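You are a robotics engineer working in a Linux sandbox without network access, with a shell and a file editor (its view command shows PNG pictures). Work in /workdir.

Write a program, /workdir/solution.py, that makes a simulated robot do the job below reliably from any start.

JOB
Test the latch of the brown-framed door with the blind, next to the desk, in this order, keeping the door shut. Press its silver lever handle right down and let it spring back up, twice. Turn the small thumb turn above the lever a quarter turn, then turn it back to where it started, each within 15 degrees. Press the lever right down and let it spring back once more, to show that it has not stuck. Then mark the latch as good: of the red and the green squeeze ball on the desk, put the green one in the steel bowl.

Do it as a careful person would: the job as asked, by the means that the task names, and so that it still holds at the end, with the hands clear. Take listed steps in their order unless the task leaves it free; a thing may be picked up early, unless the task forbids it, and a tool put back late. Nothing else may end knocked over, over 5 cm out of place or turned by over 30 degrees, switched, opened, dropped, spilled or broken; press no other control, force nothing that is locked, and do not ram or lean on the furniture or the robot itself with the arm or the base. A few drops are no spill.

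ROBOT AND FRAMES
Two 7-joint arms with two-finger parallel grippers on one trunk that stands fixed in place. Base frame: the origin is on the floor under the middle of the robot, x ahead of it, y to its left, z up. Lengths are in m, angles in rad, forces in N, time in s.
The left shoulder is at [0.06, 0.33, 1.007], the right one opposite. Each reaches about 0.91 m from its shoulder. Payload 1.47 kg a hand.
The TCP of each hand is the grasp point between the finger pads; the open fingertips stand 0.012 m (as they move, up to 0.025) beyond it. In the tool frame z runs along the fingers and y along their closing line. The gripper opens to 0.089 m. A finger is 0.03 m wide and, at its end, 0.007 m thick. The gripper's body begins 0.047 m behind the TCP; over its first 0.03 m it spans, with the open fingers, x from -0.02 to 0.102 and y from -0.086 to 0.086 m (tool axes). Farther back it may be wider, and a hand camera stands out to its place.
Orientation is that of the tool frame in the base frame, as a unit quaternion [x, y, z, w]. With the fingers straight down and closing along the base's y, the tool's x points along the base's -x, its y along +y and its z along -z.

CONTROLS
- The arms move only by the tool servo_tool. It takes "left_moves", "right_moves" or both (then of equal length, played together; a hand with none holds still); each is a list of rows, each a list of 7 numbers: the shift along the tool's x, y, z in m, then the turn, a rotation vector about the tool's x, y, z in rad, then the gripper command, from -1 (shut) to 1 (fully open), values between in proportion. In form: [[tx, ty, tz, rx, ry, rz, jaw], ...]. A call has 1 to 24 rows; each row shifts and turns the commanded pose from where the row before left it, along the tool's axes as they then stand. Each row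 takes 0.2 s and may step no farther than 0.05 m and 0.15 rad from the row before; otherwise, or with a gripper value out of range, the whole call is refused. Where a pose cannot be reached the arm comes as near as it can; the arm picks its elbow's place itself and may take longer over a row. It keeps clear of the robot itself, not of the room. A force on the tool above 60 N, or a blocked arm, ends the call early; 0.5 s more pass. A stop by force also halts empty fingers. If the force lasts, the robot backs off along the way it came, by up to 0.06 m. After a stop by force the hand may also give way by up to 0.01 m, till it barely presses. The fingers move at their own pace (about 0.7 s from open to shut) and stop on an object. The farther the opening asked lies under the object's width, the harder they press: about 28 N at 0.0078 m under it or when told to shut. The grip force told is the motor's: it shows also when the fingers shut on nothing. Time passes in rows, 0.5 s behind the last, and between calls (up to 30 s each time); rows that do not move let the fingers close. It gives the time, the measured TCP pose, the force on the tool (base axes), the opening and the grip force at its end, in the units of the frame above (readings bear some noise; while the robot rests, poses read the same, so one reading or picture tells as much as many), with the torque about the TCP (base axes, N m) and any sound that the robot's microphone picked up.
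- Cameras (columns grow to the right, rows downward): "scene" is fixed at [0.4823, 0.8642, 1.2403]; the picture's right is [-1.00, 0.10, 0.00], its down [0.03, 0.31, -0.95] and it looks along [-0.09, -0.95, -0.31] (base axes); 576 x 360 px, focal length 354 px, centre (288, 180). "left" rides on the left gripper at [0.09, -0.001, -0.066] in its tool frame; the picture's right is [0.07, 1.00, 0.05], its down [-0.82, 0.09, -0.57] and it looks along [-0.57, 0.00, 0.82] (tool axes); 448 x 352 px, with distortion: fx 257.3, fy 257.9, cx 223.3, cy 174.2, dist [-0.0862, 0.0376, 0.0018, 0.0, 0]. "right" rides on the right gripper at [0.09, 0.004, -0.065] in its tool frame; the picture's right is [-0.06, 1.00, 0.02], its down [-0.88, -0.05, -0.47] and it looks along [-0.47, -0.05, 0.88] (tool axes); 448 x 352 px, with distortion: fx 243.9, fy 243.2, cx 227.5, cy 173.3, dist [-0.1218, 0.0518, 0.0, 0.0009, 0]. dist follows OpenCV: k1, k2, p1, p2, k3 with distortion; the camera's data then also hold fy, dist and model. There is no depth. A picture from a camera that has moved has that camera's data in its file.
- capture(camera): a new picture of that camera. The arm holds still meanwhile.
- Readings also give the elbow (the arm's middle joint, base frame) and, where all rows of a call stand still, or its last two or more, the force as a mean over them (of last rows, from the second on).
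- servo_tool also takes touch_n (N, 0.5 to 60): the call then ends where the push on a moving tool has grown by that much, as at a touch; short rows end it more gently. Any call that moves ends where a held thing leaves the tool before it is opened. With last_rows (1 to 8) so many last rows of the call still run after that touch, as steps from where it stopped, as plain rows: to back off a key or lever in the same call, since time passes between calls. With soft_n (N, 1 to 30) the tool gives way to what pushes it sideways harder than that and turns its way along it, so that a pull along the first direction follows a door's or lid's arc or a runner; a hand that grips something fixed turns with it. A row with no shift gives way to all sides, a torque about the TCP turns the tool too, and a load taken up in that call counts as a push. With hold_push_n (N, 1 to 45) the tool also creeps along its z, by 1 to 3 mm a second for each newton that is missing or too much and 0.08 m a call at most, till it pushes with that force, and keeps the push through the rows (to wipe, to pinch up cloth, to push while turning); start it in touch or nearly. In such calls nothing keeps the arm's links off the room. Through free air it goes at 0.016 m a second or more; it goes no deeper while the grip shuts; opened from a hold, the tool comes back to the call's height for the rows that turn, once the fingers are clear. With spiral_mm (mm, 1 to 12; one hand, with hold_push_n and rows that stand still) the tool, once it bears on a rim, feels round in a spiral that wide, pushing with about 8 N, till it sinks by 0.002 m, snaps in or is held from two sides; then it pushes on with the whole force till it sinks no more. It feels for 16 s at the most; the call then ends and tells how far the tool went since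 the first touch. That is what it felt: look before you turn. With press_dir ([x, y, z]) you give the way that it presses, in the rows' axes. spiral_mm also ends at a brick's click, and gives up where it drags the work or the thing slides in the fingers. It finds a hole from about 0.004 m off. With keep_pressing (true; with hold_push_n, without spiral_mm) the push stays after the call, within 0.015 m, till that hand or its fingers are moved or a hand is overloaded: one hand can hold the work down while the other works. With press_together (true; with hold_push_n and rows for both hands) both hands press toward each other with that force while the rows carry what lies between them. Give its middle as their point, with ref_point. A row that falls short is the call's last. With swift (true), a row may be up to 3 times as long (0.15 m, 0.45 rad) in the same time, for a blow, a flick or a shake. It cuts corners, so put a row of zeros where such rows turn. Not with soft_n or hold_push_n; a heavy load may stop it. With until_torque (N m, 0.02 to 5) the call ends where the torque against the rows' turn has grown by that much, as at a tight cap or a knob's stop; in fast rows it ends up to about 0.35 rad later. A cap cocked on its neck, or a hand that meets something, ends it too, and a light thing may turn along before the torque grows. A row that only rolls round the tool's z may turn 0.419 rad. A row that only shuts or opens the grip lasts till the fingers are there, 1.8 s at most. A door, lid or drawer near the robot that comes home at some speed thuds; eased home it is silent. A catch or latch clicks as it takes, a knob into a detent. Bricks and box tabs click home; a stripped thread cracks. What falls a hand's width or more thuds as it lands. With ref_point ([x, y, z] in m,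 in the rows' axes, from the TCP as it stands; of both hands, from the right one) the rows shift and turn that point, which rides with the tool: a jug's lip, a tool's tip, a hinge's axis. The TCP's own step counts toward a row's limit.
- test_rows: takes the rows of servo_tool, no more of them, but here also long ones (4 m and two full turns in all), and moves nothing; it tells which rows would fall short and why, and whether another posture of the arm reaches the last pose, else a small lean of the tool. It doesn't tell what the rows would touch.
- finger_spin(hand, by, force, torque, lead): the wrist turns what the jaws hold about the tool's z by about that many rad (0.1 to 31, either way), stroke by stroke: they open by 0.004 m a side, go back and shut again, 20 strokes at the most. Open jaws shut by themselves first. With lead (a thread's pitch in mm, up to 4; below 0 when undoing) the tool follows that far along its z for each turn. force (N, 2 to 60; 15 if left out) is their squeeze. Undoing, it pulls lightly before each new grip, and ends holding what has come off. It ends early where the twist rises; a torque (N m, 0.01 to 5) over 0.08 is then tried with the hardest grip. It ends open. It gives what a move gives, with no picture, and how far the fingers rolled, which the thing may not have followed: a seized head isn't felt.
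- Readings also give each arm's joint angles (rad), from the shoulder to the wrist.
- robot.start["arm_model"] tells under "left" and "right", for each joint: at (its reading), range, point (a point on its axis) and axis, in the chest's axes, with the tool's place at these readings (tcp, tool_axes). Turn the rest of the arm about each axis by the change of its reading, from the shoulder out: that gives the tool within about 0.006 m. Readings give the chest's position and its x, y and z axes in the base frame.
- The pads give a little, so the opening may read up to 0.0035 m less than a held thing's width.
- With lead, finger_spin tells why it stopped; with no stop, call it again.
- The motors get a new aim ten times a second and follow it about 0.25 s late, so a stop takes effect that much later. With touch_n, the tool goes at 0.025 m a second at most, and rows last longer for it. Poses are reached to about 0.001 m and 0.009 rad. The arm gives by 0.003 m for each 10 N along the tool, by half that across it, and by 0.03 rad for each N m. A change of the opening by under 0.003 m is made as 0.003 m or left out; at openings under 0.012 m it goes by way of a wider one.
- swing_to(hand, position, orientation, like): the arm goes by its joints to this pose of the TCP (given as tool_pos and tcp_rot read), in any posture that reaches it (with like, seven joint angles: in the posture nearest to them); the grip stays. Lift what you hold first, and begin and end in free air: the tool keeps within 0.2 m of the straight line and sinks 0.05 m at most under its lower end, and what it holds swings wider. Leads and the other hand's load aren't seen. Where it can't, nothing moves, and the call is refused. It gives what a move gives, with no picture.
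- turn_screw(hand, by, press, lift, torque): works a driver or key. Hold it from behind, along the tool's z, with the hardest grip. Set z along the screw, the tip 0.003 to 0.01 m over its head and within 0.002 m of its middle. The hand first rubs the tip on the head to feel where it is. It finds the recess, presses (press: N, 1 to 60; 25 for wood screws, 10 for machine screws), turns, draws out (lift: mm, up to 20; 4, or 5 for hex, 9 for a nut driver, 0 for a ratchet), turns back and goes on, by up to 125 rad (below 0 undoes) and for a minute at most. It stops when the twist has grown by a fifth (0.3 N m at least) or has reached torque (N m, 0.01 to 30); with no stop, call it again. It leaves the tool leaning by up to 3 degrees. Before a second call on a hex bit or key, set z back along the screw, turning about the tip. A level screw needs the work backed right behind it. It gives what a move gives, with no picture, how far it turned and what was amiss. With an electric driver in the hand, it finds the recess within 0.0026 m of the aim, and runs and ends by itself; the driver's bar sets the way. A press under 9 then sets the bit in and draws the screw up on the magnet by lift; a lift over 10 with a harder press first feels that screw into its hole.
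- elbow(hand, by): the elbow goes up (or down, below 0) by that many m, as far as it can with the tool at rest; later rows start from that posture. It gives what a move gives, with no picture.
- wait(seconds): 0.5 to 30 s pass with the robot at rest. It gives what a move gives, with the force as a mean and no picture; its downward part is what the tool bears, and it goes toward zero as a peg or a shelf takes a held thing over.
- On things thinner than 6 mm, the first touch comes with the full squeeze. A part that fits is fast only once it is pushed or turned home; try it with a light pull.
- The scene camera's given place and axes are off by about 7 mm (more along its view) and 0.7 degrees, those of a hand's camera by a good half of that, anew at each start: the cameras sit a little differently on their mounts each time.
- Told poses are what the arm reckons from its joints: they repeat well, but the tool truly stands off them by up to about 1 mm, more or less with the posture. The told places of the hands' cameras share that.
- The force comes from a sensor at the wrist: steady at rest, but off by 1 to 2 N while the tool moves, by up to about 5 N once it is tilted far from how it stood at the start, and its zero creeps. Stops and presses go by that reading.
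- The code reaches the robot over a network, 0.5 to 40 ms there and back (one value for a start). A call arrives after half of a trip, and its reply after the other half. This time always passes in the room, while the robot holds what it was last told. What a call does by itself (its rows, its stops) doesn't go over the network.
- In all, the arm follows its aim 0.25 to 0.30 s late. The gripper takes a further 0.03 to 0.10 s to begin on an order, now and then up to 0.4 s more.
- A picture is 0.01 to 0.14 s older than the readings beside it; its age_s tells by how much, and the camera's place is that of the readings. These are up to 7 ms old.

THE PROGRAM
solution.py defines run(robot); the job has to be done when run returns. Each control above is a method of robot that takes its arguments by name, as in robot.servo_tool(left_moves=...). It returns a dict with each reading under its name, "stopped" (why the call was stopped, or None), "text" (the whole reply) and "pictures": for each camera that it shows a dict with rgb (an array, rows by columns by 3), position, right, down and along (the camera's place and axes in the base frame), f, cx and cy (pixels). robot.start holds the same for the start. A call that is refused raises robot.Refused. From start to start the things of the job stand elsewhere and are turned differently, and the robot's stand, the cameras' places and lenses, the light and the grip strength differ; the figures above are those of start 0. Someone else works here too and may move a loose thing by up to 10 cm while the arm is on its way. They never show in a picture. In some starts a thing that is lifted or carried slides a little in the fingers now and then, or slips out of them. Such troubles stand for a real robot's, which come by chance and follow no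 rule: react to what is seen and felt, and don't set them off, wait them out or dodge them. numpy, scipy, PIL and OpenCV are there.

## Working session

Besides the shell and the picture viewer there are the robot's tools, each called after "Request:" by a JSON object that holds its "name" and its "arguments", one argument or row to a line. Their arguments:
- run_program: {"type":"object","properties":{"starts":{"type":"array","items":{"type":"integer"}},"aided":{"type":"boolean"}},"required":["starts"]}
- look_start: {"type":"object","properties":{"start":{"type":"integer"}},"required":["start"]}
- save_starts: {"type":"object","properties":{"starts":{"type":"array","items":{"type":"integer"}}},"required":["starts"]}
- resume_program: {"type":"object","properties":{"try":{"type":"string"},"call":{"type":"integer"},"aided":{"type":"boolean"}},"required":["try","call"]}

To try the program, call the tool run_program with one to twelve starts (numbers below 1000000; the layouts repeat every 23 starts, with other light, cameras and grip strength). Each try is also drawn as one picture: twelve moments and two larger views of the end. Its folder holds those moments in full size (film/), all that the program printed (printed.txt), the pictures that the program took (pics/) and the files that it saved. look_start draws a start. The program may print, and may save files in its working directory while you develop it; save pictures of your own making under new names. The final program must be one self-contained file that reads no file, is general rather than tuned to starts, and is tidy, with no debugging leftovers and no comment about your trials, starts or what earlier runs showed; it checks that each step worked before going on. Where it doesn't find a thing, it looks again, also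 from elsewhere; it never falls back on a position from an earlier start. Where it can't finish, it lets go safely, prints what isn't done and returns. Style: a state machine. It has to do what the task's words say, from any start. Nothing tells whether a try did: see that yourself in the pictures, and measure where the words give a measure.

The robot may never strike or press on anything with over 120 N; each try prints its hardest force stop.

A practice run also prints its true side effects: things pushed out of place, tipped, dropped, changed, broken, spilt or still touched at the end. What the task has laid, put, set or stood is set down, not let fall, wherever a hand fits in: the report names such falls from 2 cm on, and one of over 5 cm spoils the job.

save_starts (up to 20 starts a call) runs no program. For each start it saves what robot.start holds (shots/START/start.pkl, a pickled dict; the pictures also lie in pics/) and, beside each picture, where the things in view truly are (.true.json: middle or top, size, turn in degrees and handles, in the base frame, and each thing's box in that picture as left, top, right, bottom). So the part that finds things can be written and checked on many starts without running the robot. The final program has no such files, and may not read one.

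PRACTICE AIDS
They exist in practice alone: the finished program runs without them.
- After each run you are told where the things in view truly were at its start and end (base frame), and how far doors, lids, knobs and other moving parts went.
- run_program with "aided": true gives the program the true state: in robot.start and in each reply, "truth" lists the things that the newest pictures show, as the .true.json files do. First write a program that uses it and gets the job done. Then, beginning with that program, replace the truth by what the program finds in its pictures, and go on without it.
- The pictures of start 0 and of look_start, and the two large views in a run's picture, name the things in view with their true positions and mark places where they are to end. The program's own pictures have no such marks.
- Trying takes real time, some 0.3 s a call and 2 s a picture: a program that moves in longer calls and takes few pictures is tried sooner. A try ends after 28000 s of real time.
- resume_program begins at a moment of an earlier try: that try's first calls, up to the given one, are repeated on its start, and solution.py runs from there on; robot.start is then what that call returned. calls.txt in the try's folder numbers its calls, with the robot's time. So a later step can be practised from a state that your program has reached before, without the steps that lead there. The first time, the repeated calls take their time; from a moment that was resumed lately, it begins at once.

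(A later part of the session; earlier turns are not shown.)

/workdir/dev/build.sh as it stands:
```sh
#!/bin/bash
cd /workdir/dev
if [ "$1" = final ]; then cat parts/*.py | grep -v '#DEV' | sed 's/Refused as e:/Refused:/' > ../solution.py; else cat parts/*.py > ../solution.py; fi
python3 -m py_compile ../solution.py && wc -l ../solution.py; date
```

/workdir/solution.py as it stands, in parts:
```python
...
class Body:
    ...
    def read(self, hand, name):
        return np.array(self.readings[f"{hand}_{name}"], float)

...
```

```bash
cd /workdir && sed -n 1200,1570p solution.py
```

```text
        poses = self.reach(self.hand, followed_by(looks, lever.poses + thumb.poses) + second_choice(looks))
        return poses[:len(looks[0].poses)]

    def measure_latch(self):
        """Measure the latch from close by, with the camera of the hand that is to work it."""
        poses, views = self.choose_door_arm(), []
        self.body.set_fingers(self.hand, 0.06)
        for pose in poses:
            with contextlib.suppress(NoWay):
                self.body.move(self.hand, [pose])
            views.append(self.body.look(self.hand))
        found = search_latch(views, self.latch)
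        fit = found and fit_latch(views, found)
        if not fit:
            raise Trouble("the latch was not recognised from close by")
        self.latch, self.correction = fit
        print(f"Thumb turn at {self.latch.centre.round(4)}; the door faces {np.degrees(self.latch.yaw):.1f} degrees.")
        self.see_lever(views)
        self.see_blade(views)
        if self.blade_home is None:
            self.blade_home = self.blade
        return State.FEEL_LEVER

    def see_lever(self, views):
        angle = np.degrees(lever_angle([view.remounted(self.correction) for view in views], self.latch))
        self.lever_seen_up = abs(angle) < 10
        if self.lever_seen_up:
            print(f"The lever is seen level ({angle:.0f} degrees).")

    def see_blade(self, views):
        """Update the blade's angle. It looks the same after half a turn, so take the one nearest to the last."""
        last, seen = self.blade or 0.0, blade_angle([view.remounted(self.correction) for view in views], self.latch)
        self.blade = last + (seen - last + QUARTER) % np.pi - QUARTER
        print(f"The thumb turn is seen at {np.degrees(self.blade):.0f} degrees.")

    def next_step(self):
        return self.steps_left[0][1] if self.steps_left else State.LEAVE_DOOR

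    def step_done(self, note):
        print(f"{self.steps_left.pop(0)[0].capitalize()}: {note}.")
        self.setbacks = 0
        return self.next_step()

    def feel_lever(self):
        """Where there is room, touch the lever's front. That shows that it is up, and corrects the latch's distance."""
        body, hand, latch = self.body, self.hand, self.latch
        body.set_fingers(hand, 0)
        try:
            before, touch, waiting = self.reach(hand, feeling_ways(latch))[:3]
        except NoWay:
            if self.lever_seen_up:
                return self.next_step()
            raise
        if not body.push(hand, [backed(touch, -0.025)], 0.012, touch_n=4):
            raise Trouble("the lever was not felt at its level place")
        error = (body.pose(hand)[0] - touch[0]) @ latch.inward
        body.move(hand, [before, waiting])
        self.latch = Latch(latch.centre + error * latch.inward, latch.yaw, latch.spacing, latch.size)
        self.correction[:3] += error * latch.inward @ body.look(hand).axes
        return self.next_step()

    def press_lever(self):
        """Press the lever to its stop with the edge of the shut fingers, and lift them off."""
        body, hand, latch = self.body, self.hand, self.latch
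        body.set_fingers(hand, 0)
        waiting, (above, axes) = self.reach(hand, lever_ways(latch))[:2]
        body.move(hand, [(above, axes)])
        self.lever_seen_up = False
        angle, force = self.push_lever_to_stop(axes)
        self.step_done(f"stop felt, after {np.degrees(angle):.0f} degrees and {force:.0f} N")
        lift = on_lever(latch, angle / 2, axes)[0], above
        body.move(hand, [(point + 0.003 * latch.inward, axes) for point in lift], 0.12)
        body.move(hand, [waiting])
        return State.CHECK_LEVER

    def push_lever_to_stop(self, axes):
        """Go down along the lever's arc until the force grows but the fingers get no farther.

        The push is kept square to the lever and a little into the door, which holds the door shut.
        Where the arm gives too much to rest at the stop, a last stroke goes on to it.
        """
        body, hand, latch = self.body, self.hand, self.latch
        unloaded = body.read(hand, "contact_force")
        target, history, heard = on_lever(latch, 0.4, axes)[0] + 0.001 * latch.inward, [], False
        for _ in range(50):
            stopped = body.push(hand, [(target, axes)], 0.04)
            position, load = body.pose(hand)[0], unloaded - body.read(hand, "contact_force")
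            angle, lag = angle_under_fingers(latch, (position, axes)), np.linalg.norm(target - position)
            onward = latch.spoke(angle + QUARTER)
            force = load @ onward
            stuck = any(force - f > max(4, 3000 * (position - p) @ onward) for p, f in history)
            heard |= "thud" in body.readings["text"]
            strained = lag > GREATEST_LAG - 0.001
            if angle > 0.45 and (stuck or heard and strained):
                return angle, force
            if stopped or np.linalg.norm(load) > 50 or angle > 1.2 or lag > 0.006 + 0.002 * force:
                break
            if strained:
                stopped = body.push(hand, [(target + 0.04 * onward + 0.01 * latch.inward, axes)], 0.02, touch_n=12)
                if stopped and "blocked" not in stopped:
                    return angle, force
                break
            history.append((position, force))
            step = np.clip(5 * lag / max(force, 3), 0.002, 0.005) * (2 if angle < 0.52 else 1)
            steering = 0.8 * body.arms[hand].give(body.joints(hand), force * (onward + 0.2 * latch.inward) - load)
            lead = target + step * (onward + 0.03 * latch.inward) + steering - position
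            target = position + lead * min(1, GREATEST_LAG / np.linalg.norm(lead))
        raise Trouble(f"the lever's stop was not felt ({force:.0f} N at {np.degrees(angle):.0f} degrees)")

    def check_lever(self):
        """See that the lever has sprung back: from where the hand is, else from farther off, else by touch."""
        self.see_lever([self.body.look(self.hand)])
        if not self.lever_seen_up:
            self.reach(self.hand, [Way(way.penalty, way.poses[:1]) for way in latch_view_ways(self.latch)])
            self.see_lever([self.body.look(self.hand)])
        return self.next_step() if self.lever_seen_up else State.FEEL_LEVER

    def take_blade(self, angle):
        """Slide the fingers over the blade until they touch its plate, and shut them, ready to turn by the angle."""
        body, hand, latch = self.body, self.hand, self.latch
        body.set_fingers(hand, 0)
        hold, axes = self.reach(hand, thumb_ways(latch, self.blade, angle))[1]
        body.set_fingers(hand, 0.028)
        body.move(hand, [(latch.blade_front - (FINGER_TIP + 0.01) * latch.inward, axes)])
        touched = body.push(hand, [(hold + 0.02 * latch.inward, axes)], 0.012, touch_n=4)
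        position = body.pose(hand)[0]
        if not touched or (hold - position) @ latch.inward > 0.011:
            raise Trouble("the fingers did not meet the thumb turn's plate where it was seen")
        body.shift(hand, -0.004 * latch.inward)
        self.holding = "blade"
        if not 0.003 < body.grip(hand, 0) < 0.016:
            raise Trouble("the fingers did not shut on the thumb turn's blade")

    def turn_blade_to(self, goal):
        """Turn the blade toward an angle, but no farther than a stop, and say whether it got there."""
        body, hand = self.body, self.hand
        if self.holding != "blade":
            self.take_blade(goal - self.blade)
        before, thickness = body.pose(hand)[1], body.read(hand, "opening")
        position, axes = body.aim[hand]
        body.push(hand, [(position, axes @ turn(UP, goal - self.blade))], spin=0.36, until_torque=0.5)
        self.blade += rotvec(before.T @ body.pose(hand)[1])[2]
        if abs(body.read(hand, "opening") - thickness) > 0.004:
            raise Trouble("the blade did not stay flat between the fingers")
        return abs(self.blade - goal) < np.radians(10)

    def turn_thumb(self):
        """A quarter turn clockwise, or the other way if a stop is in the way."""
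        if not any(self.turn_blade_to(self.blade_home + sense * QUARTER) for sense in (1, -1)):
            self.turn_blade_to(self.blade_home)
            raise Trouble("the thumb turn does not go a quarter turn either way")
        self.body.robot.wait(seconds=1.0)
        return self.step_done(f"turned by {np.degrees(self.blade - self.blade_home):.0f} degrees")

    def return_thumb(self):
        """Turn the blade back, let go, and see that it stands as it did."""
        self.turn_blade_to(self.blade_home)
        self.back_off_door()
        self.see_blade([self.body.look(self.hand)])
        off = np.degrees(self.blade - self.blade_home)
        if abs(off) > 9:
            raise Trouble(f"the thumb turn is still {off:.0f} degrees from where it started")
        return self.step_done(f"seen {off:.0f} degrees from where it started")

    def leave_door(self):
        latch, hand = self.latch, self.hand
        near_latch = functools.partial(sphere_distance, centres=latch.lever_pivot[None], radii=0.12)
        self.travel(hand, self.planner(hand, near_latch).aside(self.body.joints(hand)))
        return State.FIND_THINGS

    # ------------------------------------------------------------ the ball

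    def study_desk(self, views):
        """The green ball and the bowl, each None until the views agree on it, and the point to look at next."""
        greens = [sight_ball(view, GREEN) for view in views]
        ball = self.ball if self.holding else triangulate(greens, BALL_RADIUS)
        desk = ball.centre[2] - ball.size if ball else self.desk
        middle = (self.latch.centre - 0.55 * self.latch.right - 0.28 * self.latch.inward) * [1, 1, 0] + desk * UP
        bowls = [sight_bowl(view, middle + BOWL_HEIGHT * UP, 0.4, ball_held=bool(self.holding)) for view in views]

        def guess(sightings, height):
            points = [at_height(s, desk + height) for s in sightings if s is not None]
            return next((p for p in points[::-1] if level_distance(p, middle) < 0.6), middle)

        target = guess(bowls, BOWL_HEIGHT)
        if not self.holding:
            target = (target + guess(greens, BALL_RADIUS)) / 2
        return ball, triangulate(bowls, BOWL_RADIUS), target

    def find_things(self):
        """Look at the desk from one place after another until the views agree on the green ball and the bowl."""
        hand = self.hand if self.holding else "left"
        if not self.holding:
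            self.body.set_fingers(hand, FULL_OPENING)
        views = [self.body.look("scene")]
        _, _, target = self.study_desk(views)
        for back, left, up in DESK_LOOKOUTS:
            away = unit((target - self.body.arms[hand].points[0]) * [1, 1, 0])
            view = self.look_from(hand, target - back * away + left * np.cross(UP, away) + up * UP, target)
            if view is None:
                continue
            views.append(view)
            ball, bowl, target = self.study_desk(views)
            if len(views) > 2 and ball and bowl and 0.025 < bowl.centre[2] - ball.centre[2] + ball.size < 0.09:
                break
        else:
            raise Trouble("the green ball and the bowl were not both found")
        self.ball, self.desk = ball, ball.centre[2] - ball.size
        self.red_ball = triangulate([sight_ball(view, RED) for view in views], BALL_RADIUS)
        usual_rim = self.desk + BOWL_HEIGHT * bowl.size / BOWL_RADIUS
        self.bowl = Thing(at_height(sighting_of(view, *bowl), (bowl.centre[2] + usual_rim) / 2), bowl.size)
        print(f"Green ball at {ball.centre.round(3)}, bowl's rim at {self.bowl.centre.round(3)}.")
        if self.holding:
            return State.CARRY_BALL
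        return State.DONE if self.is_in_bowl(ball.centre) else State.PICK_BALL

    def is_in_bowl(self, centre):
        return level_distance(centre, self.bowl.centre) < self.bowl.size - 0.5 * self.ball.size

    def desk_distance(self, points):
        """Distance from the desk, the bowl and the red ball."""
        distances = [points[..., 2] - self.desk + 0.01, bowl_distance(points, self.bowl)]
        if self.red_ball:
            distances.append(np.linalg.norm(points - self.red_ball.centre, axis=-1) - self.red_ball.size)
        return np.min(distances, axis=0)

    def lift_height(self):
        """How far the ball is lifted to pass over the rim and the other ball."""
        return max(self.bowl.centre[2] - self.desk, 2 * self.ball.size) + 0.015

    def placing_ways(self, hand, roll):
        """Come over the bowl, go down into it and draw back; the hand leans only as far as its reach needs."""
        seat = np.append(self.bowl.centre[:2], self.desk + self.ball.size)
        for tilt in (0, 0.25, 0.45, 0.65, 0.85):
            pose = over_desk(self.body.arms[hand].points[0], seat, tilt, roll)
            if hand_gap(pose, self.desk_distance, False) > 0.002:
                over = raised(pose, self.lift_height())
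                yield Way(tilt * (0.8 + abs(np.sin(roll))), [over, pose, over, backed(over, 0.08)])

    def picking_ways(self, hand):
        """Hover, take the ball with room for the fingers, lift it, and go on to place it."""
        ways = []
        for roll, tilt in itertools.product(ROLLS, (0, 0.4)):
            pose = over_desk(self.body.arms[hand].points[0], self.ball.centre, tilt, roll)
            gap = hand_gap(pose, self.desk_distance, True)
            if gap > 0.002:
                cost = tilt + 0.08 * abs(roll) + 40 * max(0, 0.014 - gap)
                poses = [backed(pose, HOVER), pose, raised(pose, self.lift_height())]
                ways += [Way(cost + way.penalty, poses + way.poses) for way in self.placing_ways(hand, roll)]
        return [way for way in ways if all(self.body.arms[hand].may_reach(pose) for pose in way.poses)]

    def pick_ball(self):
        """Take the green ball from above, looking again on the way in case it has been moved."""
        ways = {hand: self.picking_ways(hand) for hand in HANDS}
        left = self.best_plan("left", ways["left"]).merit
        self.hand = "left" if left > 1.3 or left > self.best_plan("right", ways["right"]).merit - 0.15 else "right"
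        body, hand = self.body, self.hand
        body.set_fingers(hand, FULL_OPENING)
        poses = self.reach(hand, ways[hand])
        axes, self.over_bowl = poses[1][1], poses[3]
        for back in (0.06, 0):
            self.see_balls_again(body.look(hand), axes)
            pose = backed((self.ball.centre, axes), BALL_DEPTH + back)
            if body.push(hand, [pose], 0.025, touch_n=6):
                raise Trouble("the hand met something on its way down to the ball")
        self.see_ball_in_hand(body.look(hand), 0.02)
        body.grip(hand, 2 * self.ball.size - 0.014)
        if not self.has_ball():
            body.grip(hand, FULL_OPENING)
            raise Trouble("the fingers did not get hold of the ball")
        self.holding = "ball"
        body.shift(hand, self.lift_height() * UP, 0.08)
        return State.CARRY_BALL

    def see_balls_again(self, view, axes):
        """Update the balls from a close view, and check that a hand with these axes can still take the green one."""
        green, red = (sight_ball(view, colour) for colour in (GREEN, RED))
        if green is None or np.linalg.norm(at_size(green, self.ball.size).centre - self.ball.centre) > 0.025:
            raise Trouble("the green ball is no longer where it was")
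        self.ball = at_size(green, self.ball.size)
        rise = self.ball.centre[2] - self.ball.size - self.desk
        self.desk, self.bowl = self.desk + rise, Thing(self.bowl.centre + rise * UP, self.bowl.size)
        self.red_ball = at_size(red, self.ball.size) if red else self.red_ball
        if hand_gap(backed((self.ball.centre, axes), BALL_DEPTH), self.desk_distance, True) < -0.008:
            raise Trouble("there is no longer room for the fingers")

    def see_ball_in_hand(self, view, tolerance):
        """Check that the green ball is between the fingers, and give its place as this camera sees it."""
        seen, expected = sight_ball(view, GREEN), backed(self.body.pose(self.hand), -BALL_DEPTH)[0]
        if seen is None or np.linalg.norm(at_size(seen, self.ball.size).centre - expected) > tolerance:
            raise Trouble("the green ball is not between the fingers")
        return seen.origin + seen.direction * np.linalg.norm(expected - seen.origin)

    def has_ball(self):
        return self.body.read(self.hand, "grip_force") > 1.5 and self.body.read(self.hand, "opening") > 0.02

    def carry_ball(self):
        """Bring the ball over the bowl and see from there where the bowl is; follow it if it has been moved."""
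        body, hand = self.body, self.hand
        radii = self.bowl.size + np.arange(-0.008, 0.009, 0.002)
        for _ in range(3):
            if self.over_bowl is None:
                ways = [way for roll in ROLLS for way in self.placing_ways(hand, roll)]
                self.over_bowl = self.reach(hand, [Way(way.penalty, way.poses[::-1]) for way in ways])[1]
            over, self.over_bowl = self.over_bowl, None
            body.move(hand, [over])
            view = body.look(hand)
            held = self.see_ball_in_hand(view, 0.03)
            seen = sight_bowl(view, self.bowl.centre, 0.12, radii, ball_held=True, needed=0.35)
            if seen is None:
                break
            last, self.bowl = self.bowl, Thing(at_height(seen, self.bowl.centre[2]), self.bowl.size)
            if level_distance(last.centre, self.bowl.centre) < 0.03:
                body.shift(hand, (self.bowl.centre - held) * [1, 1, 0])
                return State.SET_BALL_DOWN
        raise Trouble("the bowl is no longer where it was")

    def lower_ball(self):
        """Go down until the ball rests on something, and give the height of that over the desk."""
        body, hand = self.body, self.hand

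        def height():
            return backed(body.pose(hand), -BALL_DEPTH)[0][2] - self.ball.size - self.desk

        body.push(hand, [raised(body.aim[hand], -height() - 0.008)], 0.02, touch_n=3)
        return height()

    def release_ball(self):
        """Open the fingers just off the ball, and wider only higher up, so that they do not wedge in the bowl."""
        body, hand, width = self.body, self.hand, 2 * self.ball.size
        self.holding = None
        for slack in (0.002, 0, 0):
            body.grip(hand, width + slack)
            body.push(hand, [raised(body.aim[hand], 0.009)], 0.03)
            if body.grip(hand, width + 0.007) > width + 0.005:
                return

    def put_ball_back(self):
        """Set the ball down where it was taken from."""
        position, axes = self.body.pose(self.hand)
        self.body.push(self.hand, [(np.append(self.ball.centre[:2], position[2]), axes)])
        self.lower_ball()
        self.release_ball()

    def set_ball_down(self):
        over = self.body.aim[self.hand]
        if self.lower_ball() > 0.028:
            raise Trouble("the ball met something above the bowl's floor")
        self.release_ball()
        self.body.move(self.hand, [over, backed(over, 0.08)], 0.06)
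        return State.CHECK_BALL

    def check_ball(self):
        """With the hand drawn back, see that the ball lies within the rim."""
        self.body.grip(self.hand, FULL_OPENING)
        view = self.body.look(self.hand)
        ball, bowl = sight_ball(view, GREEN), sight_bowl(view, self.bowl.centre, 0.04)
        if ball is None or bowl is None:
            raise Trouble("the ball and the bowl are not both in view")
        self.bowl = Thing(at_height(bowl, self.bowl.centre[2]), self.bowl.size)
        if not self.is_in_bowl(at_height(ball, self.ball.centre[2] + 0.005)):
            raise Trouble("the ball does not lie in the bowl")
        return State.DONE


def run(robot):
    Job(robot).run()
```

```bash
cd /workdir/dev && python3 - <<'E'
import re,glob
p=glob.glob('parts/70*')[0]
s=open(p).read()
a="""GREATEST_LAG = 0.0335  # an arm that gives way by more than this at the end of a call counts as blocked
ARM_MARGINS = (0.02, 0.023, 0.026, 0.029)  # room added between the arms; the least that the robot accepts is used
"""
b="""# An arm that gives way by more than this at the end of a call counts as blocked.
GREATEST_LAG = 0.0335
# Room added between the arms; the least that the robot accepts is used.
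ARM_MARGINS = (0.02, 0.023, 0.026, 0.029)
# Until the desk's height has been measured, the arms stay above this.
DESK_ALLOWANCE = 0.9
"""
assert a in s
s=s.replace(a,b)
assert "self.desk = 0.9\n" in s
s=s.replace("self.desk = 0.9\n","self.desk = DESK_ALLOWANCE\n")
open(p,'w').write(s)
E
./build.sh final; grep -n "DEV\|pickle\|open(" ../solution.py; awk 'length>120' ../solution.py | head; python3 -m pyflakes ../solution.py 2>&1 | head; md5sum ../solution.py; cp ../solution.py final_036.py; python3 -c "
for s in (55,56,58,60,61,64,65,67,70,103,112,177): print(s, s%23, end=' | ')"
```

```text
1570 ../solution.py
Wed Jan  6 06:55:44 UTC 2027
python3.13: No module named pyflakes
17d670a96700262b9bae2ffb230cda47  ../solution.py
55 9 | 56 10 | 58 12 | 60 14 | 61 15 | 64 18 | 65 19 | 67 21 | 70 1 | 103 11 | 112 20 | 177 16 | 
```

Request:
{"name": "run_program", "arguments": {
  "starts": [55,56,58,60,61,64,65,67,70,103,112,177]
}}

```text
start 55: the program ran to its end; ended at 218 s after 177 calls; force stops 0; side effects: none; picture: runs/036_start55/film.png
truly, at the start (base frame, m): courtyard door lever middle [0.439, -0.474, 1.179], turned to -0.0 degrees (shut 0.0, open 40.0); courtyard door thumb turn middle [0.53, -0.465, 1.255], turned to -0.0 degrees (shut 0.0, open 90.0); green squeeze ball middle [0.435, 0.238, 0.896]; steel finger bath bowl middle [0.678, 0.007, 0.894], turned -42.0 degrees; courtyard door middle [0.288, -0.738, 1.284], turned to 0.0 degrees (shut 0.0, open 80.0); red squeeze ball middle [0.55, 0.366, 0.896]
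truly, at the end (base frame, m): courtyard door lever middle [0.439, -0.474, 1.179], turned to -0.0 degrees (shut 0.0, open 40.0); courtyard door thumb turn middle [0.53, -0.465, 1.255], turned to -0.0 degrees (shut 0.0, open 90.0); green squeeze ball middle [0.686, 0.007, 0.901]; steel finger bath bowl middle [0.678, 0.007, 0.894], turned -42.0 degrees; courtyard door middle [0.288, -0.738, 1.284], turned to -0.0 degrees (shut 0.0, open 80.0)
truly, parts that move: courtyard door lever turns from 0 (shut) to 40 (open) degrees: -0 at the start, -0 to 40 on the way, -0 at the end; courtyard door thumb turn turns from 0 (shut) to 90 (open) degrees: -0 at the start, -0 to 89.9 on the way, -0 at the end; courtyard door turns from 0 (shut) to 80 (open) degrees: 0 at the start, 0 to 0 on the way, -0 at the end; right desk drawer slides from 0 (shut) to 360 (open) mm: 0 at the start, 0 to 0 on the way, 0 at the end
Thumb turn at [ 0.5014 -0.4784  1.254 ]; the door faces -42.3 degrees.
The lever is seen level (0 degrees).
The thumb turn is seen at 0 degrees.
First press of the lever: stop felt, after 41 degrees and 32 N.
The lever is seen level (-1 degrees).
Second press of the lever: stop felt, after 41 degrees and 32 N.
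The lever is seen level (-1 degrees).
Quarter turn of the thumb turn: turned by 90 degrees.
The thumb turn is seen at 0 degrees.
Turning the thumb turn back: seen 0 degrees from where it started.
Last press of the lever: stop felt, after 41 degrees and 33 N.
The lever is seen level (-1 degrees).
Green ball at [0.438 0.238 0.894], bowl's rim at [0.683 0.003 0.918].
Done: the latch is tested and the green ball lies in the bowl.

start 56: the program ran to its end; ended at 204 s after 167 calls; force stops 0; side effects: none; picture: runs/036_start56/film.png
truly, at the start (base frame, m): courtyard door lever middle [0.48, -0.253, 0.966], turned to -0.0 degrees (shut 0.0, open 40.0); courtyard door thumb turn middle [0.561, -0.242, 1.028], turned to -0.0 degrees (shut 0.0, open 90.0); green squeeze ball middle [0.454, 0.388, 0.737]; steel finger bath bowl middle [0.667, 0.42, 0.73], turned 79.0 degrees; courtyard door middle [0.353, -0.495, 1.051], turned to 0.0 degrees (shut 0.0, open 80.0)
truly, at the end (base frame, m): courtyard door lever middle [0.48, -0.253, 0.966], turned to -0.0 degrees (shut 0.0, open 40.0); courtyard door thumb turn middle [0.561, -0.242, 1.028], turned to -0.0 degrees (shut 0.0, open 90.0); green squeeze ball middle [0.667, 0.419, 0.74]; steel finger bath bowl middle [0.667, 0.42, 0.73], turned 79.0 degrees; red squeeze ball middle [0.553, 0.506, 0.737]; right desk drawer middle [0.613, 0.545, 0.635], slid to 0.0 (shut 0.0, open 0.324); courtyard door middle [0.353, -0.495, 1.051], turned to 0.0 degrees (shut 0.0, open 80.0); laptop lid middle [0.854, 0.771, 0.723], turned to -0.0 degrees (shut 0.0, open 115.0); laptop middle [0.854, 0.771, 0.713], turned -125.0 degrees
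truly, parts that move: courtyard door lever turns from 0 (shut) to 40 (open) degrees: -0 at the start, -0 to 40 on the way, -0 at the end; courtyard door thumb turn turns from 0 (shut) to 90 (open) degrees: -0 at the start, -0 to 88.9 on the way, -0 at the end; courtyard door turns from 0 (shut) to 80 (open) degrees: 0 at the start, 0 to 0 on the way, 0 at the end; right desk drawer slides from 0 (shut) to 324 (open) mm: 0 at the start, 0 to 0 on the way, 0 at the end; laptop lid turns from 0 (shut) to 115 (open) degrees: -0 at the start, -0 to -0 on the way, -0 at the end
Thumb turn at [ 0.5368 -0.2525  1.0286]; the door faces -40.3 degrees.
The lever is seen level (1 degrees).
The thumb turn is seen at -1 degrees.
First press of the lever: stop felt, after 41 degrees and 8 N.
The lever is seen level (0 degrees).
Second press of the lever: stop felt, after 42 degrees and 12 N.
The lever is seen level (0 degrees).
Quarter turn of the thumb turn: turned by 89 degrees.
The thumb turn is seen at 0 degrees.
Turning the thumb turn back: seen 1 degrees from where it started.
Last press of the lever: stop felt, after 41 degrees and 9 N.
The lever is seen level (3 degrees).
Green ball at [0.455 0.388 0.739], bowl's rim at [0.663 0.42  0.758].
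Done: the latch is tested and the green ball lies in the bowl.

start 58: the program ran to its end; ended at 298 s after 226 calls; force stops 0; side effects: none; picture: runs/036_start58/film.png
truly, at the start (base frame, m): courtyard door lever middle [0.375, -0.482, 1.193], turned to -0.0 degrees (shut 0.0, open 40.0); courtyard door thumb turn middle [0.466, -0.476, 1.269], turned to -0.0 degrees (shut 0.0, open 90.0); green squeeze ball middle [0.398, 0.23, 0.909]; steel finger bath bowl middle [0.665, 0.182, 0.906], turned 168.0 degrees; red squeeze ball middle [0.517, 0.354, 0.909]
truly, at the end (base frame, m): courtyard door thumb turn middle [0.466, -0.476, 1.269], turned to -0.0 degrees (shut 0.0, open 90.0); green squeeze ball middle [0.668, 0.179, 0.913]; steel finger bath bowl middle [0.665, 0.182, 0.906], turned 168.0 degrees; courtyard door middle [0.213, -0.74, 1.298], turned to -0.0 degrees (shut 0.0, open 80.0); red squeeze ball middle [0.517, 0.354, 0.909]; right desk drawer middle [0.586, 0.392, 0.786], slid to -0.0 (shut 0.0, open 0.36)
truly, parts that move: courtyard door lever turns from 0 (shut) to 40 (open) degrees: -0 at the start, -0 to 40 on the way, -0 at the end; courtyard door thumb turn turns from 0 (shut) to 90 (open) degrees: -0 at the start, -0 to 90 on the way, -0 at the end; courtyard door turns from 0 (shut) to 80 (open) degrees: 0 at the start, 0 to 0 on the way, -0 at the end; right desk drawer slides from 0 (shut) to 360 (open) mm: -0 at the start, -0 to -0 on the way, -0 at the end
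Thumb turn at [ 0.4345 -0.4842  1.2699]; the door faces -44.1 degrees.
The lever is seen level (0 degrees).
The thumb turn is seen at 0 degrees.
PRESS_LEVER: the left arm has no free way to its next place
Thumb turn at [ 0.4372 -0.4866  1.2689]; the door faces -44.0 degrees.
The lever is seen level (-1 degrees).
The thumb turn is seen at 0 degrees.
First press of the lever: stop felt, after 40 degrees and 29 N.
The lever is seen level (2 degrees).
Second press of the lever: stop felt, after 40 degrees and 31 N.
The lever is seen level (4 degrees).
Quarter turn of the thumb turn: turned by 90 degrees.
The thumb turn is seen at 0 degrees.
Turning the thumb turn back: seen 0 degrees from where it started.
Last press of the lever: stop felt, after 40 degrees and 33 N.
The lever is seen level (6 degrees).
Green ball at [0.394 0.231 0.917], bowl's rim at [0.653 0.185 0.941].
Done: the latch is tested and the green ball lies in the bowl.

start 60: the program ran to its end; ended at 196 s after 152 calls; force stops 0; side effects: none; picture: runs/036_start60/film.png
truly, at the start (base frame, m): courtyard door lever middle [0.784, -0.2, 1.144], turned to -0.0 degrees (shut 0.0, open 40.0); courtyard door thumb turn middle [0.849, -0.139, 1.216], turned to -0.0 degrees (shut 0.0, open 90.0); green squeeze ball middle [0.361, 0.353, 0.872]; steel finger bath bowl middle [0.73, 0.41, 0.867], turned -9.0 degrees
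truly, at the end (base frame, m): courtyard door lever middle [0.784, -0.2, 1.144], turned to -0.0 degrees (shut 0.0, open 40.0); courtyard door thumb turn middle [0.849, -0.139, 1.216], turned to -0.0 degrees (shut 0.0, open 90.0); green squeeze ball middle [0.738, 0.409, 0.876]; steel finger bath bowl middle [0.73, 0.41, 0.867], turned -9.0 degrees; courtyard door middle [0.822, -0.495, 1.244], turned to -0.0 degrees (shut 0.0, open 80.0)
truly, parts that move: courtyard door lever turns from 0 (shut) to 40 (open) degrees: -0 at the start, -0 to 40 on the way, -0 at the end; courtyard door thumb turn turns from 0 (shut) to 90 (open) degrees: -0 at the start, -0 to 90 on the way, -0 at the end; courtyard door turns from 0 (shut) to 80 (open) degrees: 0 at the start, 0 to 0 on the way, -0 at the end; right desk drawer slides from 0 (shut) to 352 (open) mm: -0 at the start, -0 to -0 on the way, -0 at the end
Thumb turn at [ 0.8341 -0.165   1.216 ]; the door faces -5.0 degrees.
The lever is seen level (0 degrees).
The thumb turn is seen at 0 degrees.
First press of the lever: stop felt, after 41 degrees and 18 N.
The lever is seen level (0 degrees).
Second press of the lever: stop felt, after 41 degrees and 19 N.
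The lever is seen level (0 degrees).
Quarter turn of the thumb turn: turned by 90 degrees.
The thumb turn is seen at 0 degrees.
Turning the thumb turn back: seen 0 degrees from where it started.
Last press of the lever: stop felt, after 41 degrees and 22 N.
The lever is seen level (0 degrees).
Green ball at [0.362 0.353 0.872], bowl's rim at [0.724 0.411 0.893].
Done: the latch is tested and the green ball lies in the bowl.

start 61: the program ran to its end; ended at 210 s after 161 calls; force stops 0; side effects: none; picture: runs/036_start61/film.png
truly, at the start (base frame, m): courtyard door lever middle [0.784, -0.205, 1.166], turned to -0.0 degrees (shut 0.0, open 40.0); courtyard door thumb turn middle [0.847, -0.141, 1.241], turned to -0.0 degrees (shut 0.0, open 90.0); green squeeze ball middle [0.337, 0.337, 0.886]; steel finger bath bowl middle [0.544, 0.504, 0.882], turned 4.0 degrees; red squeeze ball middle [0.345, 0.506, 0.886]
truly, at the end (base frame, m): courtyard door lever middle [0.784, -0.205, 1.166], turned to -0.0 degrees (shut 0.0, open 40.0); courtyard door thumb turn middle [0.847, -0.141, 1.241], turned to 0.1 degrees (shut 0.0, open 90.0); green squeeze ball middle [0.547, 0.502, 0.89]; steel finger bath bowl middle [0.544, 0.504, 0.882], turned 4.0 degrees; courtyard door middle [0.833, -0.501, 1.27], turned to -0.0 degrees (shut 0.0, open 80.0); red squeeze ball middle [0.345, 0.506, 0.886]; right desk drawer middle [0.371, 0.579, 0.765], slid to -0.0 (shut 0.0, open 0.355)
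truly, parts that move: courtyard door lever turns from 0 (shut) to 40 (open) degrees: -0 at the start, -0 to 40 on the way, -0 at the end; courtyard door thumb turn turns from 0 (shut) to 90 (open) degrees: -0 at the start, -0 to 89.8 on the way, 0.1 at the end; courtyard door turns from 0 (shut) to 80 (open) degrees: 0 at the start, 0 to 0 on the way, -0 at the end; right desk drawer slides from 0 (shut) to 355 (open) mm: -0 at the start, -0 to -0 on the way, -0 at the end
Thumb turn at [ 0.8268 -0.1722  1.2434]; the door faces -3.6 degrees.
The lever is seen level (0 degrees).
The thumb turn is seen at 0 degrees.
First press of the lever: stop felt, after 41 degrees and 14 N.
The lever is seen level (-2 degrees).
Second press of the lever: stop felt, after 41 degrees and 13 N.
The lever is seen level (-2 degrees).
Quarter turn of the thumb turn: turned by 90 degrees.
The thumb turn is seen at 0 degrees.
Turning the thumb turn back: seen 0 degrees from where it started.
Last press of the lever: stop felt, after 41 degrees and 12 N.
The lever is seen level (6 degrees).
Green ball at [0.332 0.337 0.89 ], bowl's rim at [0.532 0.505 0.914].
Done: the latch is tested and the green ball lies in the bowl.

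start 64: the program ran to its end; ended at 207 s after 157 calls; force stops 0; side effects: none; picture: runs/036_start64/film.png
truly, at the start (base frame, m): courtyard door lever middle [0.297, -0.474, 1.184], turned to -0.0 degrees (shut 0.0, open 40.0); courtyard door thumb turn middle [0.388, -0.474, 1.26], turned to -0.0 degrees (shut 0.0, open 90.0); green squeeze ball middle [0.368, 0.234, 0.9]; steel finger bath bowl middle [0.51, 0.176, 0.897], turned -102.0 degrees; red squeeze ball middle [0.495, 0.348, 0.9]
truly, at the end (base frame, m): courtyard door lever middle [0.297, -0.474, 1.184], turned to -0.0 degrees (shut 0.0, open 40.0); courtyard door thumb turn middle [0.388, -0.474, 1.26], turned to -0.0 degrees (shut 0.0, open 90.0); green squeeze ball middle [0.514, 0.173, 0.904]; steel finger bath bowl middle [0.511, 0.176, 0.897], turned -102.0 degrees; red squeeze ball middle [0.495, 0.348, 0.9]; right desk drawer middle [0.567, 0.382, 0.777], slid to 0.0 (shut 0.0, open 0.36)
truly, parts that move: courtyard door lever turns from 0 (shut) to 40 (open) degrees: -0 at the start, -0 to 40 on the way, -0 at the end; courtyard door thumb turn turns from 0 (shut) to 90 (open) degrees: -0 at the start, -0 to 90 on the way, -0 at the end; courtyard door turns from 0 (shut) to 80 (open) degrees: 0 at the start, 0 to 0 on the way, -0 at the end; right desk drawer slides from 0 (shut) to 360 (open) mm: 0 at the start, 0 to 0 on the way, 0 at the end
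Thumb turn at [ 0.3543 -0.4784  1.2608]; the door faces -48.3 degrees.
The lever is seen level (-1 degrees).
The thumb turn is seen at 0 degrees.
First press of the lever: stop felt, after 41 degrees and 15 N.
The lever is seen level (-1 degrees).
Second press of the lever: stop felt, after 41 degrees and 16 N.
The lever is seen level (-1 degrees).
Quarter turn of the thumb turn: turned by 90 degrees.
The thumb turn is seen at 0 degrees.
Turning the thumb turn back: seen 0 degrees from where it started.
Last press of the lever: stop felt, after 41 degrees and 18 N.
The lever is seen level (0 degrees).
Green ball at [0.367 0.232 0.901], bowl's rim at [0.508 0.175 0.926].
Done: the latch is tested and the green ball lies in the bowl.

start 65: the program ran to its end; ended at 193 s after 154 calls; force stops 0; side effects: none; picture: runs/036_start65/film.png
truly, at the start (base frame, m): courtyard door lever middle [0.63, -0.21, 1.029], turned to -0.0 degrees (shut 0.0, open 40.0); courtyard door thumb turn middle [0.711, -0.196, 1.095], turned to -0.0 degrees (shut 0.0, open 90.0); green squeeze ball middle [0.586, 0.432, 0.782]; steel finger bath bowl middle [0.809, 0.305, 0.78], turned 35.0 degrees; courtyard door middle [0.509, -0.456, 1.12], turned to 0.0 degrees (shut 0.0, open 80.0)
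truly, at the end (base frame, m): green squeeze ball middle [0.812, 0.302, 0.787]; steel finger bath bowl middle [0.809, 0.305, 0.78], turned 35.0 degrees; red squeeze ball middle [0.682, 0.553, 0.782]; courtyard door middle [0.509, -0.456, 1.12], turned to -0.0 degrees (shut 0.0, open 80.0)
truly, parts that move: courtyard door lever turns from 0 (shut) to 40 (open) degrees: -0 at the start, -0 to 40 on the way, -0 at the end; courtyard door thumb turn turns from 0 (shut) to 90 (open) degrees: -0 at the start, -0 to 89.6 on the way, 0 at the end; courtyard door turns from 0 (shut) to 80 (open) degrees: 0 at the start, 0 to 0 on the way, -0 at the end; right desk drawer slides from 0 (shut) to 325 (open) mm: -0 at the start, -0 to -0 on the way, -0 at the end
Thumb turn at [ 0.6843 -0.2067  1.0956]; the door faces -38.5 degrees.
The lever is seen level (0 degrees).
The thumb turn is seen at 0 degrees.
First press of the lever: stop felt, after 42 degrees and 25 N.
The lever is seen level (0 degrees).
Second press of the lever: stop felt, after 42 degrees and 25 N.
The lever is seen level (-2 degrees).
Quarter turn of the thumb turn: turned by 90 degrees.
The thumb turn is seen at 1 degrees.
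Turning the thumb turn back: seen 1 degrees from where it started.
Last press of the lever: stop felt, after 42 degrees and 20 N.
The lever is seen level (-1 degrees).
Green ball at [0.586 0.432 0.781], bowl's rim at [0.811 0.306 0.801].
Done: the latch is tested and the green ball lies in the bowl.

start 67: the program ran to its end; ended at 216 s after 165 calls; force stops 0; side effects: none; picture: runs/036_start67/film.png
truly, at the start (base frame, m): courtyard door lever middle [0.419, -0.401, 1.033], turned to -0.0 degrees (shut 0.0, open 40.0); courtyard door thumb turn middle [0.504, -0.387, 1.098], turned to -0.0 degrees (shut 0.0, open 90.0); green squeeze ball middle [0.37, 0.278, 0.791]; steel finger bath bowl middle [0.505, 0.295, 0.784], turned 150.0 degrees; courtyard door middle [0.291, -0.663, 1.123], turned to 0.0 degrees (shut 0.0, open 80.0)
truly, at the end (base frame, m): green squeeze ball middle [0.506, 0.296, 0.795]; steel finger bath bowl middle [0.505, 0.295, 0.784], turned 150.0 degrees; red squeeze ball middle [0.471, 0.407, 0.791]; right desk drawer middle [0.534, 0.45, 0.683], slid to 0.0 (shut 0.0, open 0.344); door blind wand middle [0.128, -0.789, 1.701], turned to 0.0 degrees (shut 0.0, open 180.0)
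truly, parts that move: courtyard door lever turns from 0 (shut) to 40 (open) degrees: -0 at the start, -0 to 40 on the way, -0 at the end; courtyard door thumb turn turns from 0 (shut) to 90 (open) degrees: -0 at the start, -0 to 90 on the way, -0 at the end; courtyard door turns from 0 (shut) to 80 (open) degrees: 0 at the start, 0 to 0.1 on the way, -0 at the end; door blind wand turns from 0 (shut) to 180 (open) degrees: 0 at the start, 0 to 0 on the way, 0 at the end; right desk drawer slides from 0 (shut) to 344 (open) mm: 0 at the start, 0 to 0 on the way, 0 at the end
Thumb turn at [ 0.4759 -0.3973  1.0986]; the door faces -38.5 degrees.
The lever is seen level (0 degrees).
The thumb turn is seen at 0 degrees.
First press of the lever: stop felt, after 41 degrees and 28 N.
The lever is seen level (-1 degrees).
Second press of the lever: stop felt, after 41 degrees and 28 N.
The lever is seen level (0 degrees).
Quarter turn of the thumb turn: turned by 90 degrees.
The thumb turn is seen at 0 degrees.
Turning the thumb turn back: seen 0 degrees from where it started.
Last press of the lever: stop felt, after 41 degrees and 28 N.
The lever is seen level (-1 degrees).
Green ball at [0.372 0.28  0.796], bowl's rim at [0.503 0.296 0.816].
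Done: the latch is tested and the green ball lies in the bowl.

start 70: the program ran to its end; ended at 220 s after 169 calls; force stops 0; side effects: none; picture: runs/036_start70/film.png
truly, at the start (base frame, m): courtyard door lever middle [0.373, -0.39, 0.928], turned to -0.0 degrees (shut 0.0, open 40.0); courtyard door thumb turn middle [0.451, -0.385, 0.988], turned to -0.0 degrees (shut 0.0, open 90.0); green squeeze ball middle [0.387, 0.227, 0.708]; steel finger bath bowl middle [0.644, 0.087, 0.702], turned -5.0 degrees; courtyard door middle [0.236, -0.615, 1.01], turned to 0.0 degrees (shut 0.0, open 80.0)
truly, at the end (base frame, m): courtyard door lever middle [0.373, -0.39, 0.928], turned to -0.0 degrees (shut 0.0, open 40.0); courtyard door thumb turn middle [0.451, -0.385, 0.988], turned to -0.0 degrees (shut 0.0, open 90.0); green squeeze ball middle [0.645, 0.088, 0.712]; steel finger bath bowl middle [0.644, 0.087, 0.702], turned -5.0 degrees; red squeeze ball middle [0.489, 0.334, 0.708]; courtyard door middle [0.236, -0.615, 1.01], turned to 0.0 degrees (shut 0.0, open 80.0)
truly, parts that move: courtyard door lever turns from 0 (shut) to 40 (open) degrees: -0 at the start, -0 to 40 on the way, -0 at the end; courtyard door thumb turn turns from 0 (shut) to 90 (open) degrees: -0 at the start, -0 to 89 on the way, -0 at the end; courtyard door turns from 0 (shut) to 80 (open) degrees: 0 at the start, 0 to 0 on the way, 0 at the end; right desk drawer slides from 0 (shut) to 312 (open) mm: -0 at the start, -0 to -0 on the way, -0 at the end; laptop lid turns from 0 (shut) to 115 (open) degrees: -0 at the start, -0 to -0 on the way, -0 at the end
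Thumb turn at [ 0.4254 -0.3924  0.9881]; the door faces -43.6 degrees.
The lever is seen level (1 degrees).
The thumb turn is seen at -1 degrees.
First press of the lever: stop felt, after 40 degrees and 15 N.
The lever is seen level (1 degrees).
Second press of the lever: stop felt, after 40 degrees and 15 N.
The lever is seen level (2 degrees).
Quarter turn of the thumb turn: turned by 89 degrees.
The thumb turn is seen at -1 degrees.
Turning the thumb turn back: seen 0 degrees from where it started.
Last press of the lever: stop felt, after 40 degrees and 14 N.
The lever is seen level (1 degrees).
Green ball at [0.388 0.225 0.697], bowl's rim at [0.652 0.083 0.716].
Done: the latch is tested and the green ball lies in the bowl.

start 103: the program ran to its end; ended at 215 s after 173 calls; force stops 0; side effects: none; picture: runs/036_start103/film.png
truly, at the start (base frame, m): courtyard door lever middle [0.411, -0.544, 1.026], turned to -0.0 degrees (shut 0.0, open 40.0); courtyard door thumb turn middle [0.49, -0.536, 1.091], turned to -0.0 degrees (shut 0.0, open 90.0); green squeeze ball middle [0.41, 0.071, 0.782]; steel finger bath bowl middle [0.605, -0.026, 0.777], turned 0.0 degrees
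truly, at the end (base frame, m): green squeeze ball middle [0.606, -0.022, 0.785]; steel finger bath bowl middle [0.604, -0.026, 0.777], turned 0.0 degrees; red squeeze ball middle [0.509, 0.181, 0.782]; right desk drawer middle [0.568, 0.216, 0.676], slid to 0.0 (shut 0.0, open 0.311)
truly, parts that move: courtyard door lever turns from 0 (shut) to 40 (open) degrees: -0 at the start, -0 to 40 on the way, -0 at the end; courtyard door thumb turn turns from 0 (shut) to 90 (open) degrees: -0 at the start, -0 to 89.2 on the way, -0 at the end; courtyard door turns from 0 (shut) to 80 (open) degrees: 0 at the start, 0 to 0 on the way, 0 at the end; right desk drawer slides from 0 (shut) to 311 (open) mm: 0 at the start, 0 to 0 on the way, 0 at the end
Thumb turn at [ 0.464  -0.5451  1.0915]; the door faces -42.3 degrees.
The lever is seen level (0 degrees).
The thumb turn is seen at -1 degrees.
First press of the lever: stop felt, after 40 degrees and 12 N.
The lever is seen level (0 degrees).
Second press of the lever: stop felt, after 40 degrees and 9 N.
The lever is seen level (-1 degrees).
Quarter turn of the thumb turn: turned by 89 degrees.
The thumb turn is seen at 0 degrees.
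Turning the thumb turn back: seen 1 degrees from where it started.
Last press of the lever: stop felt, after 40 degrees and 9 N.
The lever is seen level (0 degrees).
Green ball at [0.408 0.071 0.782], bowl's rim at [ 0.603 -0.027  0.802].
Done: the latch is tested and the green ball lies in the bowl.

start 112: the program ran to its end; ended at 258 s after 196 calls; force stops 0; side effects: none; picture: runs/036_start112/film.png
truly, at the start (base frame, m): courtyard door lever middle [0.293, -0.398, 1.007], turned to -0.0 degrees (shut 0.0, open 40.0); courtyard door thumb turn middle [0.372, -0.398, 1.071], turned to -0.0 degrees (shut 0.0, open 90.0); green squeeze ball middle [0.356, 0.216, 0.77]; steel finger bath bowl middle [0.599, 0.067, 0.767], turned -52.0 degrees; courtyard door middle [0.138, -0.612, 1.095], turned to 0.0 degrees (shut 0.0, open 80.0)
truly, at the end (base frame, m): courtyard door lever middle [0.293, -0.398, 1.007], turned to -0.0 degrees (shut 0.0, open 40.0); courtyard door thumb turn middle [0.372, -0.398, 1.071], turned to -0.0 degrees (shut 0.0, open 90.0); green squeeze ball middle [0.601, 0.065, 0.774]; steel finger bath bowl middle [0.599, 0.067, 0.767], turned -52.0 degrees
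truly, parts that move: courtyard door lever turns from 0 (shut) to 40 (open) degrees: -0 at the start, -0 to 40 on the way, -0 at the end; courtyard door thumb turn turns from 0 (shut) to 90 (open) degrees: -0 at the start, -0 to 89.2 on the way, -0 at the end; courtyard door turns from 0 (shut) to 80 (open) degrees: 0 at the start, 0 to 0 on the way, -0 at the end
Thumb turn at [ 0.3466 -0.4094  1.0704]; the door faces -48.1 degrees.
The lever is seen level (1 degrees).
The thumb turn is seen at -1 degrees.
First press of the lever: stop felt, after 41 degrees and 13 N.
The lever is seen level (0 degrees).
Second press of the lever: stop felt, after 41 degrees and 14 N.
The lever is seen level (0 degrees).
Quarter turn of the thumb turn: turned by 89 degrees.
The thumb turn is seen at 0 degrees.
Turning the thumb turn back: seen 1 degrees from where it started.
Last press of the lever: stop felt, after 41 degrees and 16 N.
The lever is seen level (-5 degrees).
Green ball at [0.358 0.218 0.766], bowl's rim at [0.6   0.071 0.785].
Done: the latch is tested and the green ball lies in the bowl.

start 177: the program ran to its end; ended at 249 s after 194 calls; force stops 0; side effects: none; picture: runs/036_start177/film.png
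truly, at the start (base frame, m): courtyard door lever middle [0.283, -0.402, 1.014], turned to -0.0 degrees (shut 0.0, open 40.0); courtyard door thumb turn middle [0.362, -0.401, 1.078], turned to -0.0 degrees (shut 0.0, open 90.0); green squeeze ball middle [0.336, 0.212, 0.771]; steel finger bath bowl middle [0.5, 0.17, 0.768], turned 34.0 degrees; courtyard door middle [0.132, -0.618, 1.103], turned to 0.0 degrees (shut 0.0, open 80.0)
truly, at the end (base frame, m): courtyard door lever middle [0.283, -0.402, 1.014], turned to -0.0 degrees (shut 0.0, open 40.0); courtyard door thumb turn middle [0.362, -0.401, 1.078], turned to 0.0 degrees (shut 0.0, open 90.0); green squeeze ball middle [0.501, 0.171, 0.775]; steel finger bath bowl middle [0.5, 0.17, 0.768], turned 34.0 degrees; red squeeze ball middle [0.445, 0.313, 0.771]; right desk drawer middle [0.507, 0.343, 0.666], slid to 0.0 (shut 0.0, open 0.312)
truly, parts that move: courtyard door lever turns from 0 (shut) to 40 (open) degrees: -0 at the start, -0 to 40 on the way, -0 at the end; courtyard door thumb turn turns from 0 (shut) to 90 (open) degrees: -0 at the start, -0 to 89.8 on the way, 0 at the end; courtyard door turns from 0 (shut) to 80 (open) degrees: 0 at the start, 0 to 0.2 on the way, -0 at the end; right desk drawer slides from 0 (shut) to 312 (open) mm: 0 at the start, 0 to 0 on the way, 0 at the end; laptop lid turns from 0 (shut) to 115 (open) degrees: -0 at the start, -0 to -0 on the way, -0 at the end
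Thumb turn at [ 0.3319 -0.3981  1.0788]; the door faces -47.3 degrees.
The lever is seen level (1 degrees).
The thumb turn is seen at 0 degrees.
First press of the lever: stop felt, after 39 degrees and 27 N.
The lever is seen level (-2 degrees).
Second press of the lever: stop felt, after 39 degrees and 27 N.
The lever is seen level (-2 degrees).
Quarter turn of the thumb turn: turned by 90 degrees.
The thumb turn is seen at 0 degrees.
Turning the thumb turn back: seen 0 degrees from where it started.
Last press of the lever: stop felt, after 39 degrees and 25 N.
The lever is seen level (0 degrees).
Green ball at [0.339 0.213 0.764], bowl's rim at [0.51  0.169 0.788].
Done: the latch is tested and the green ball lies in the bowl.
```

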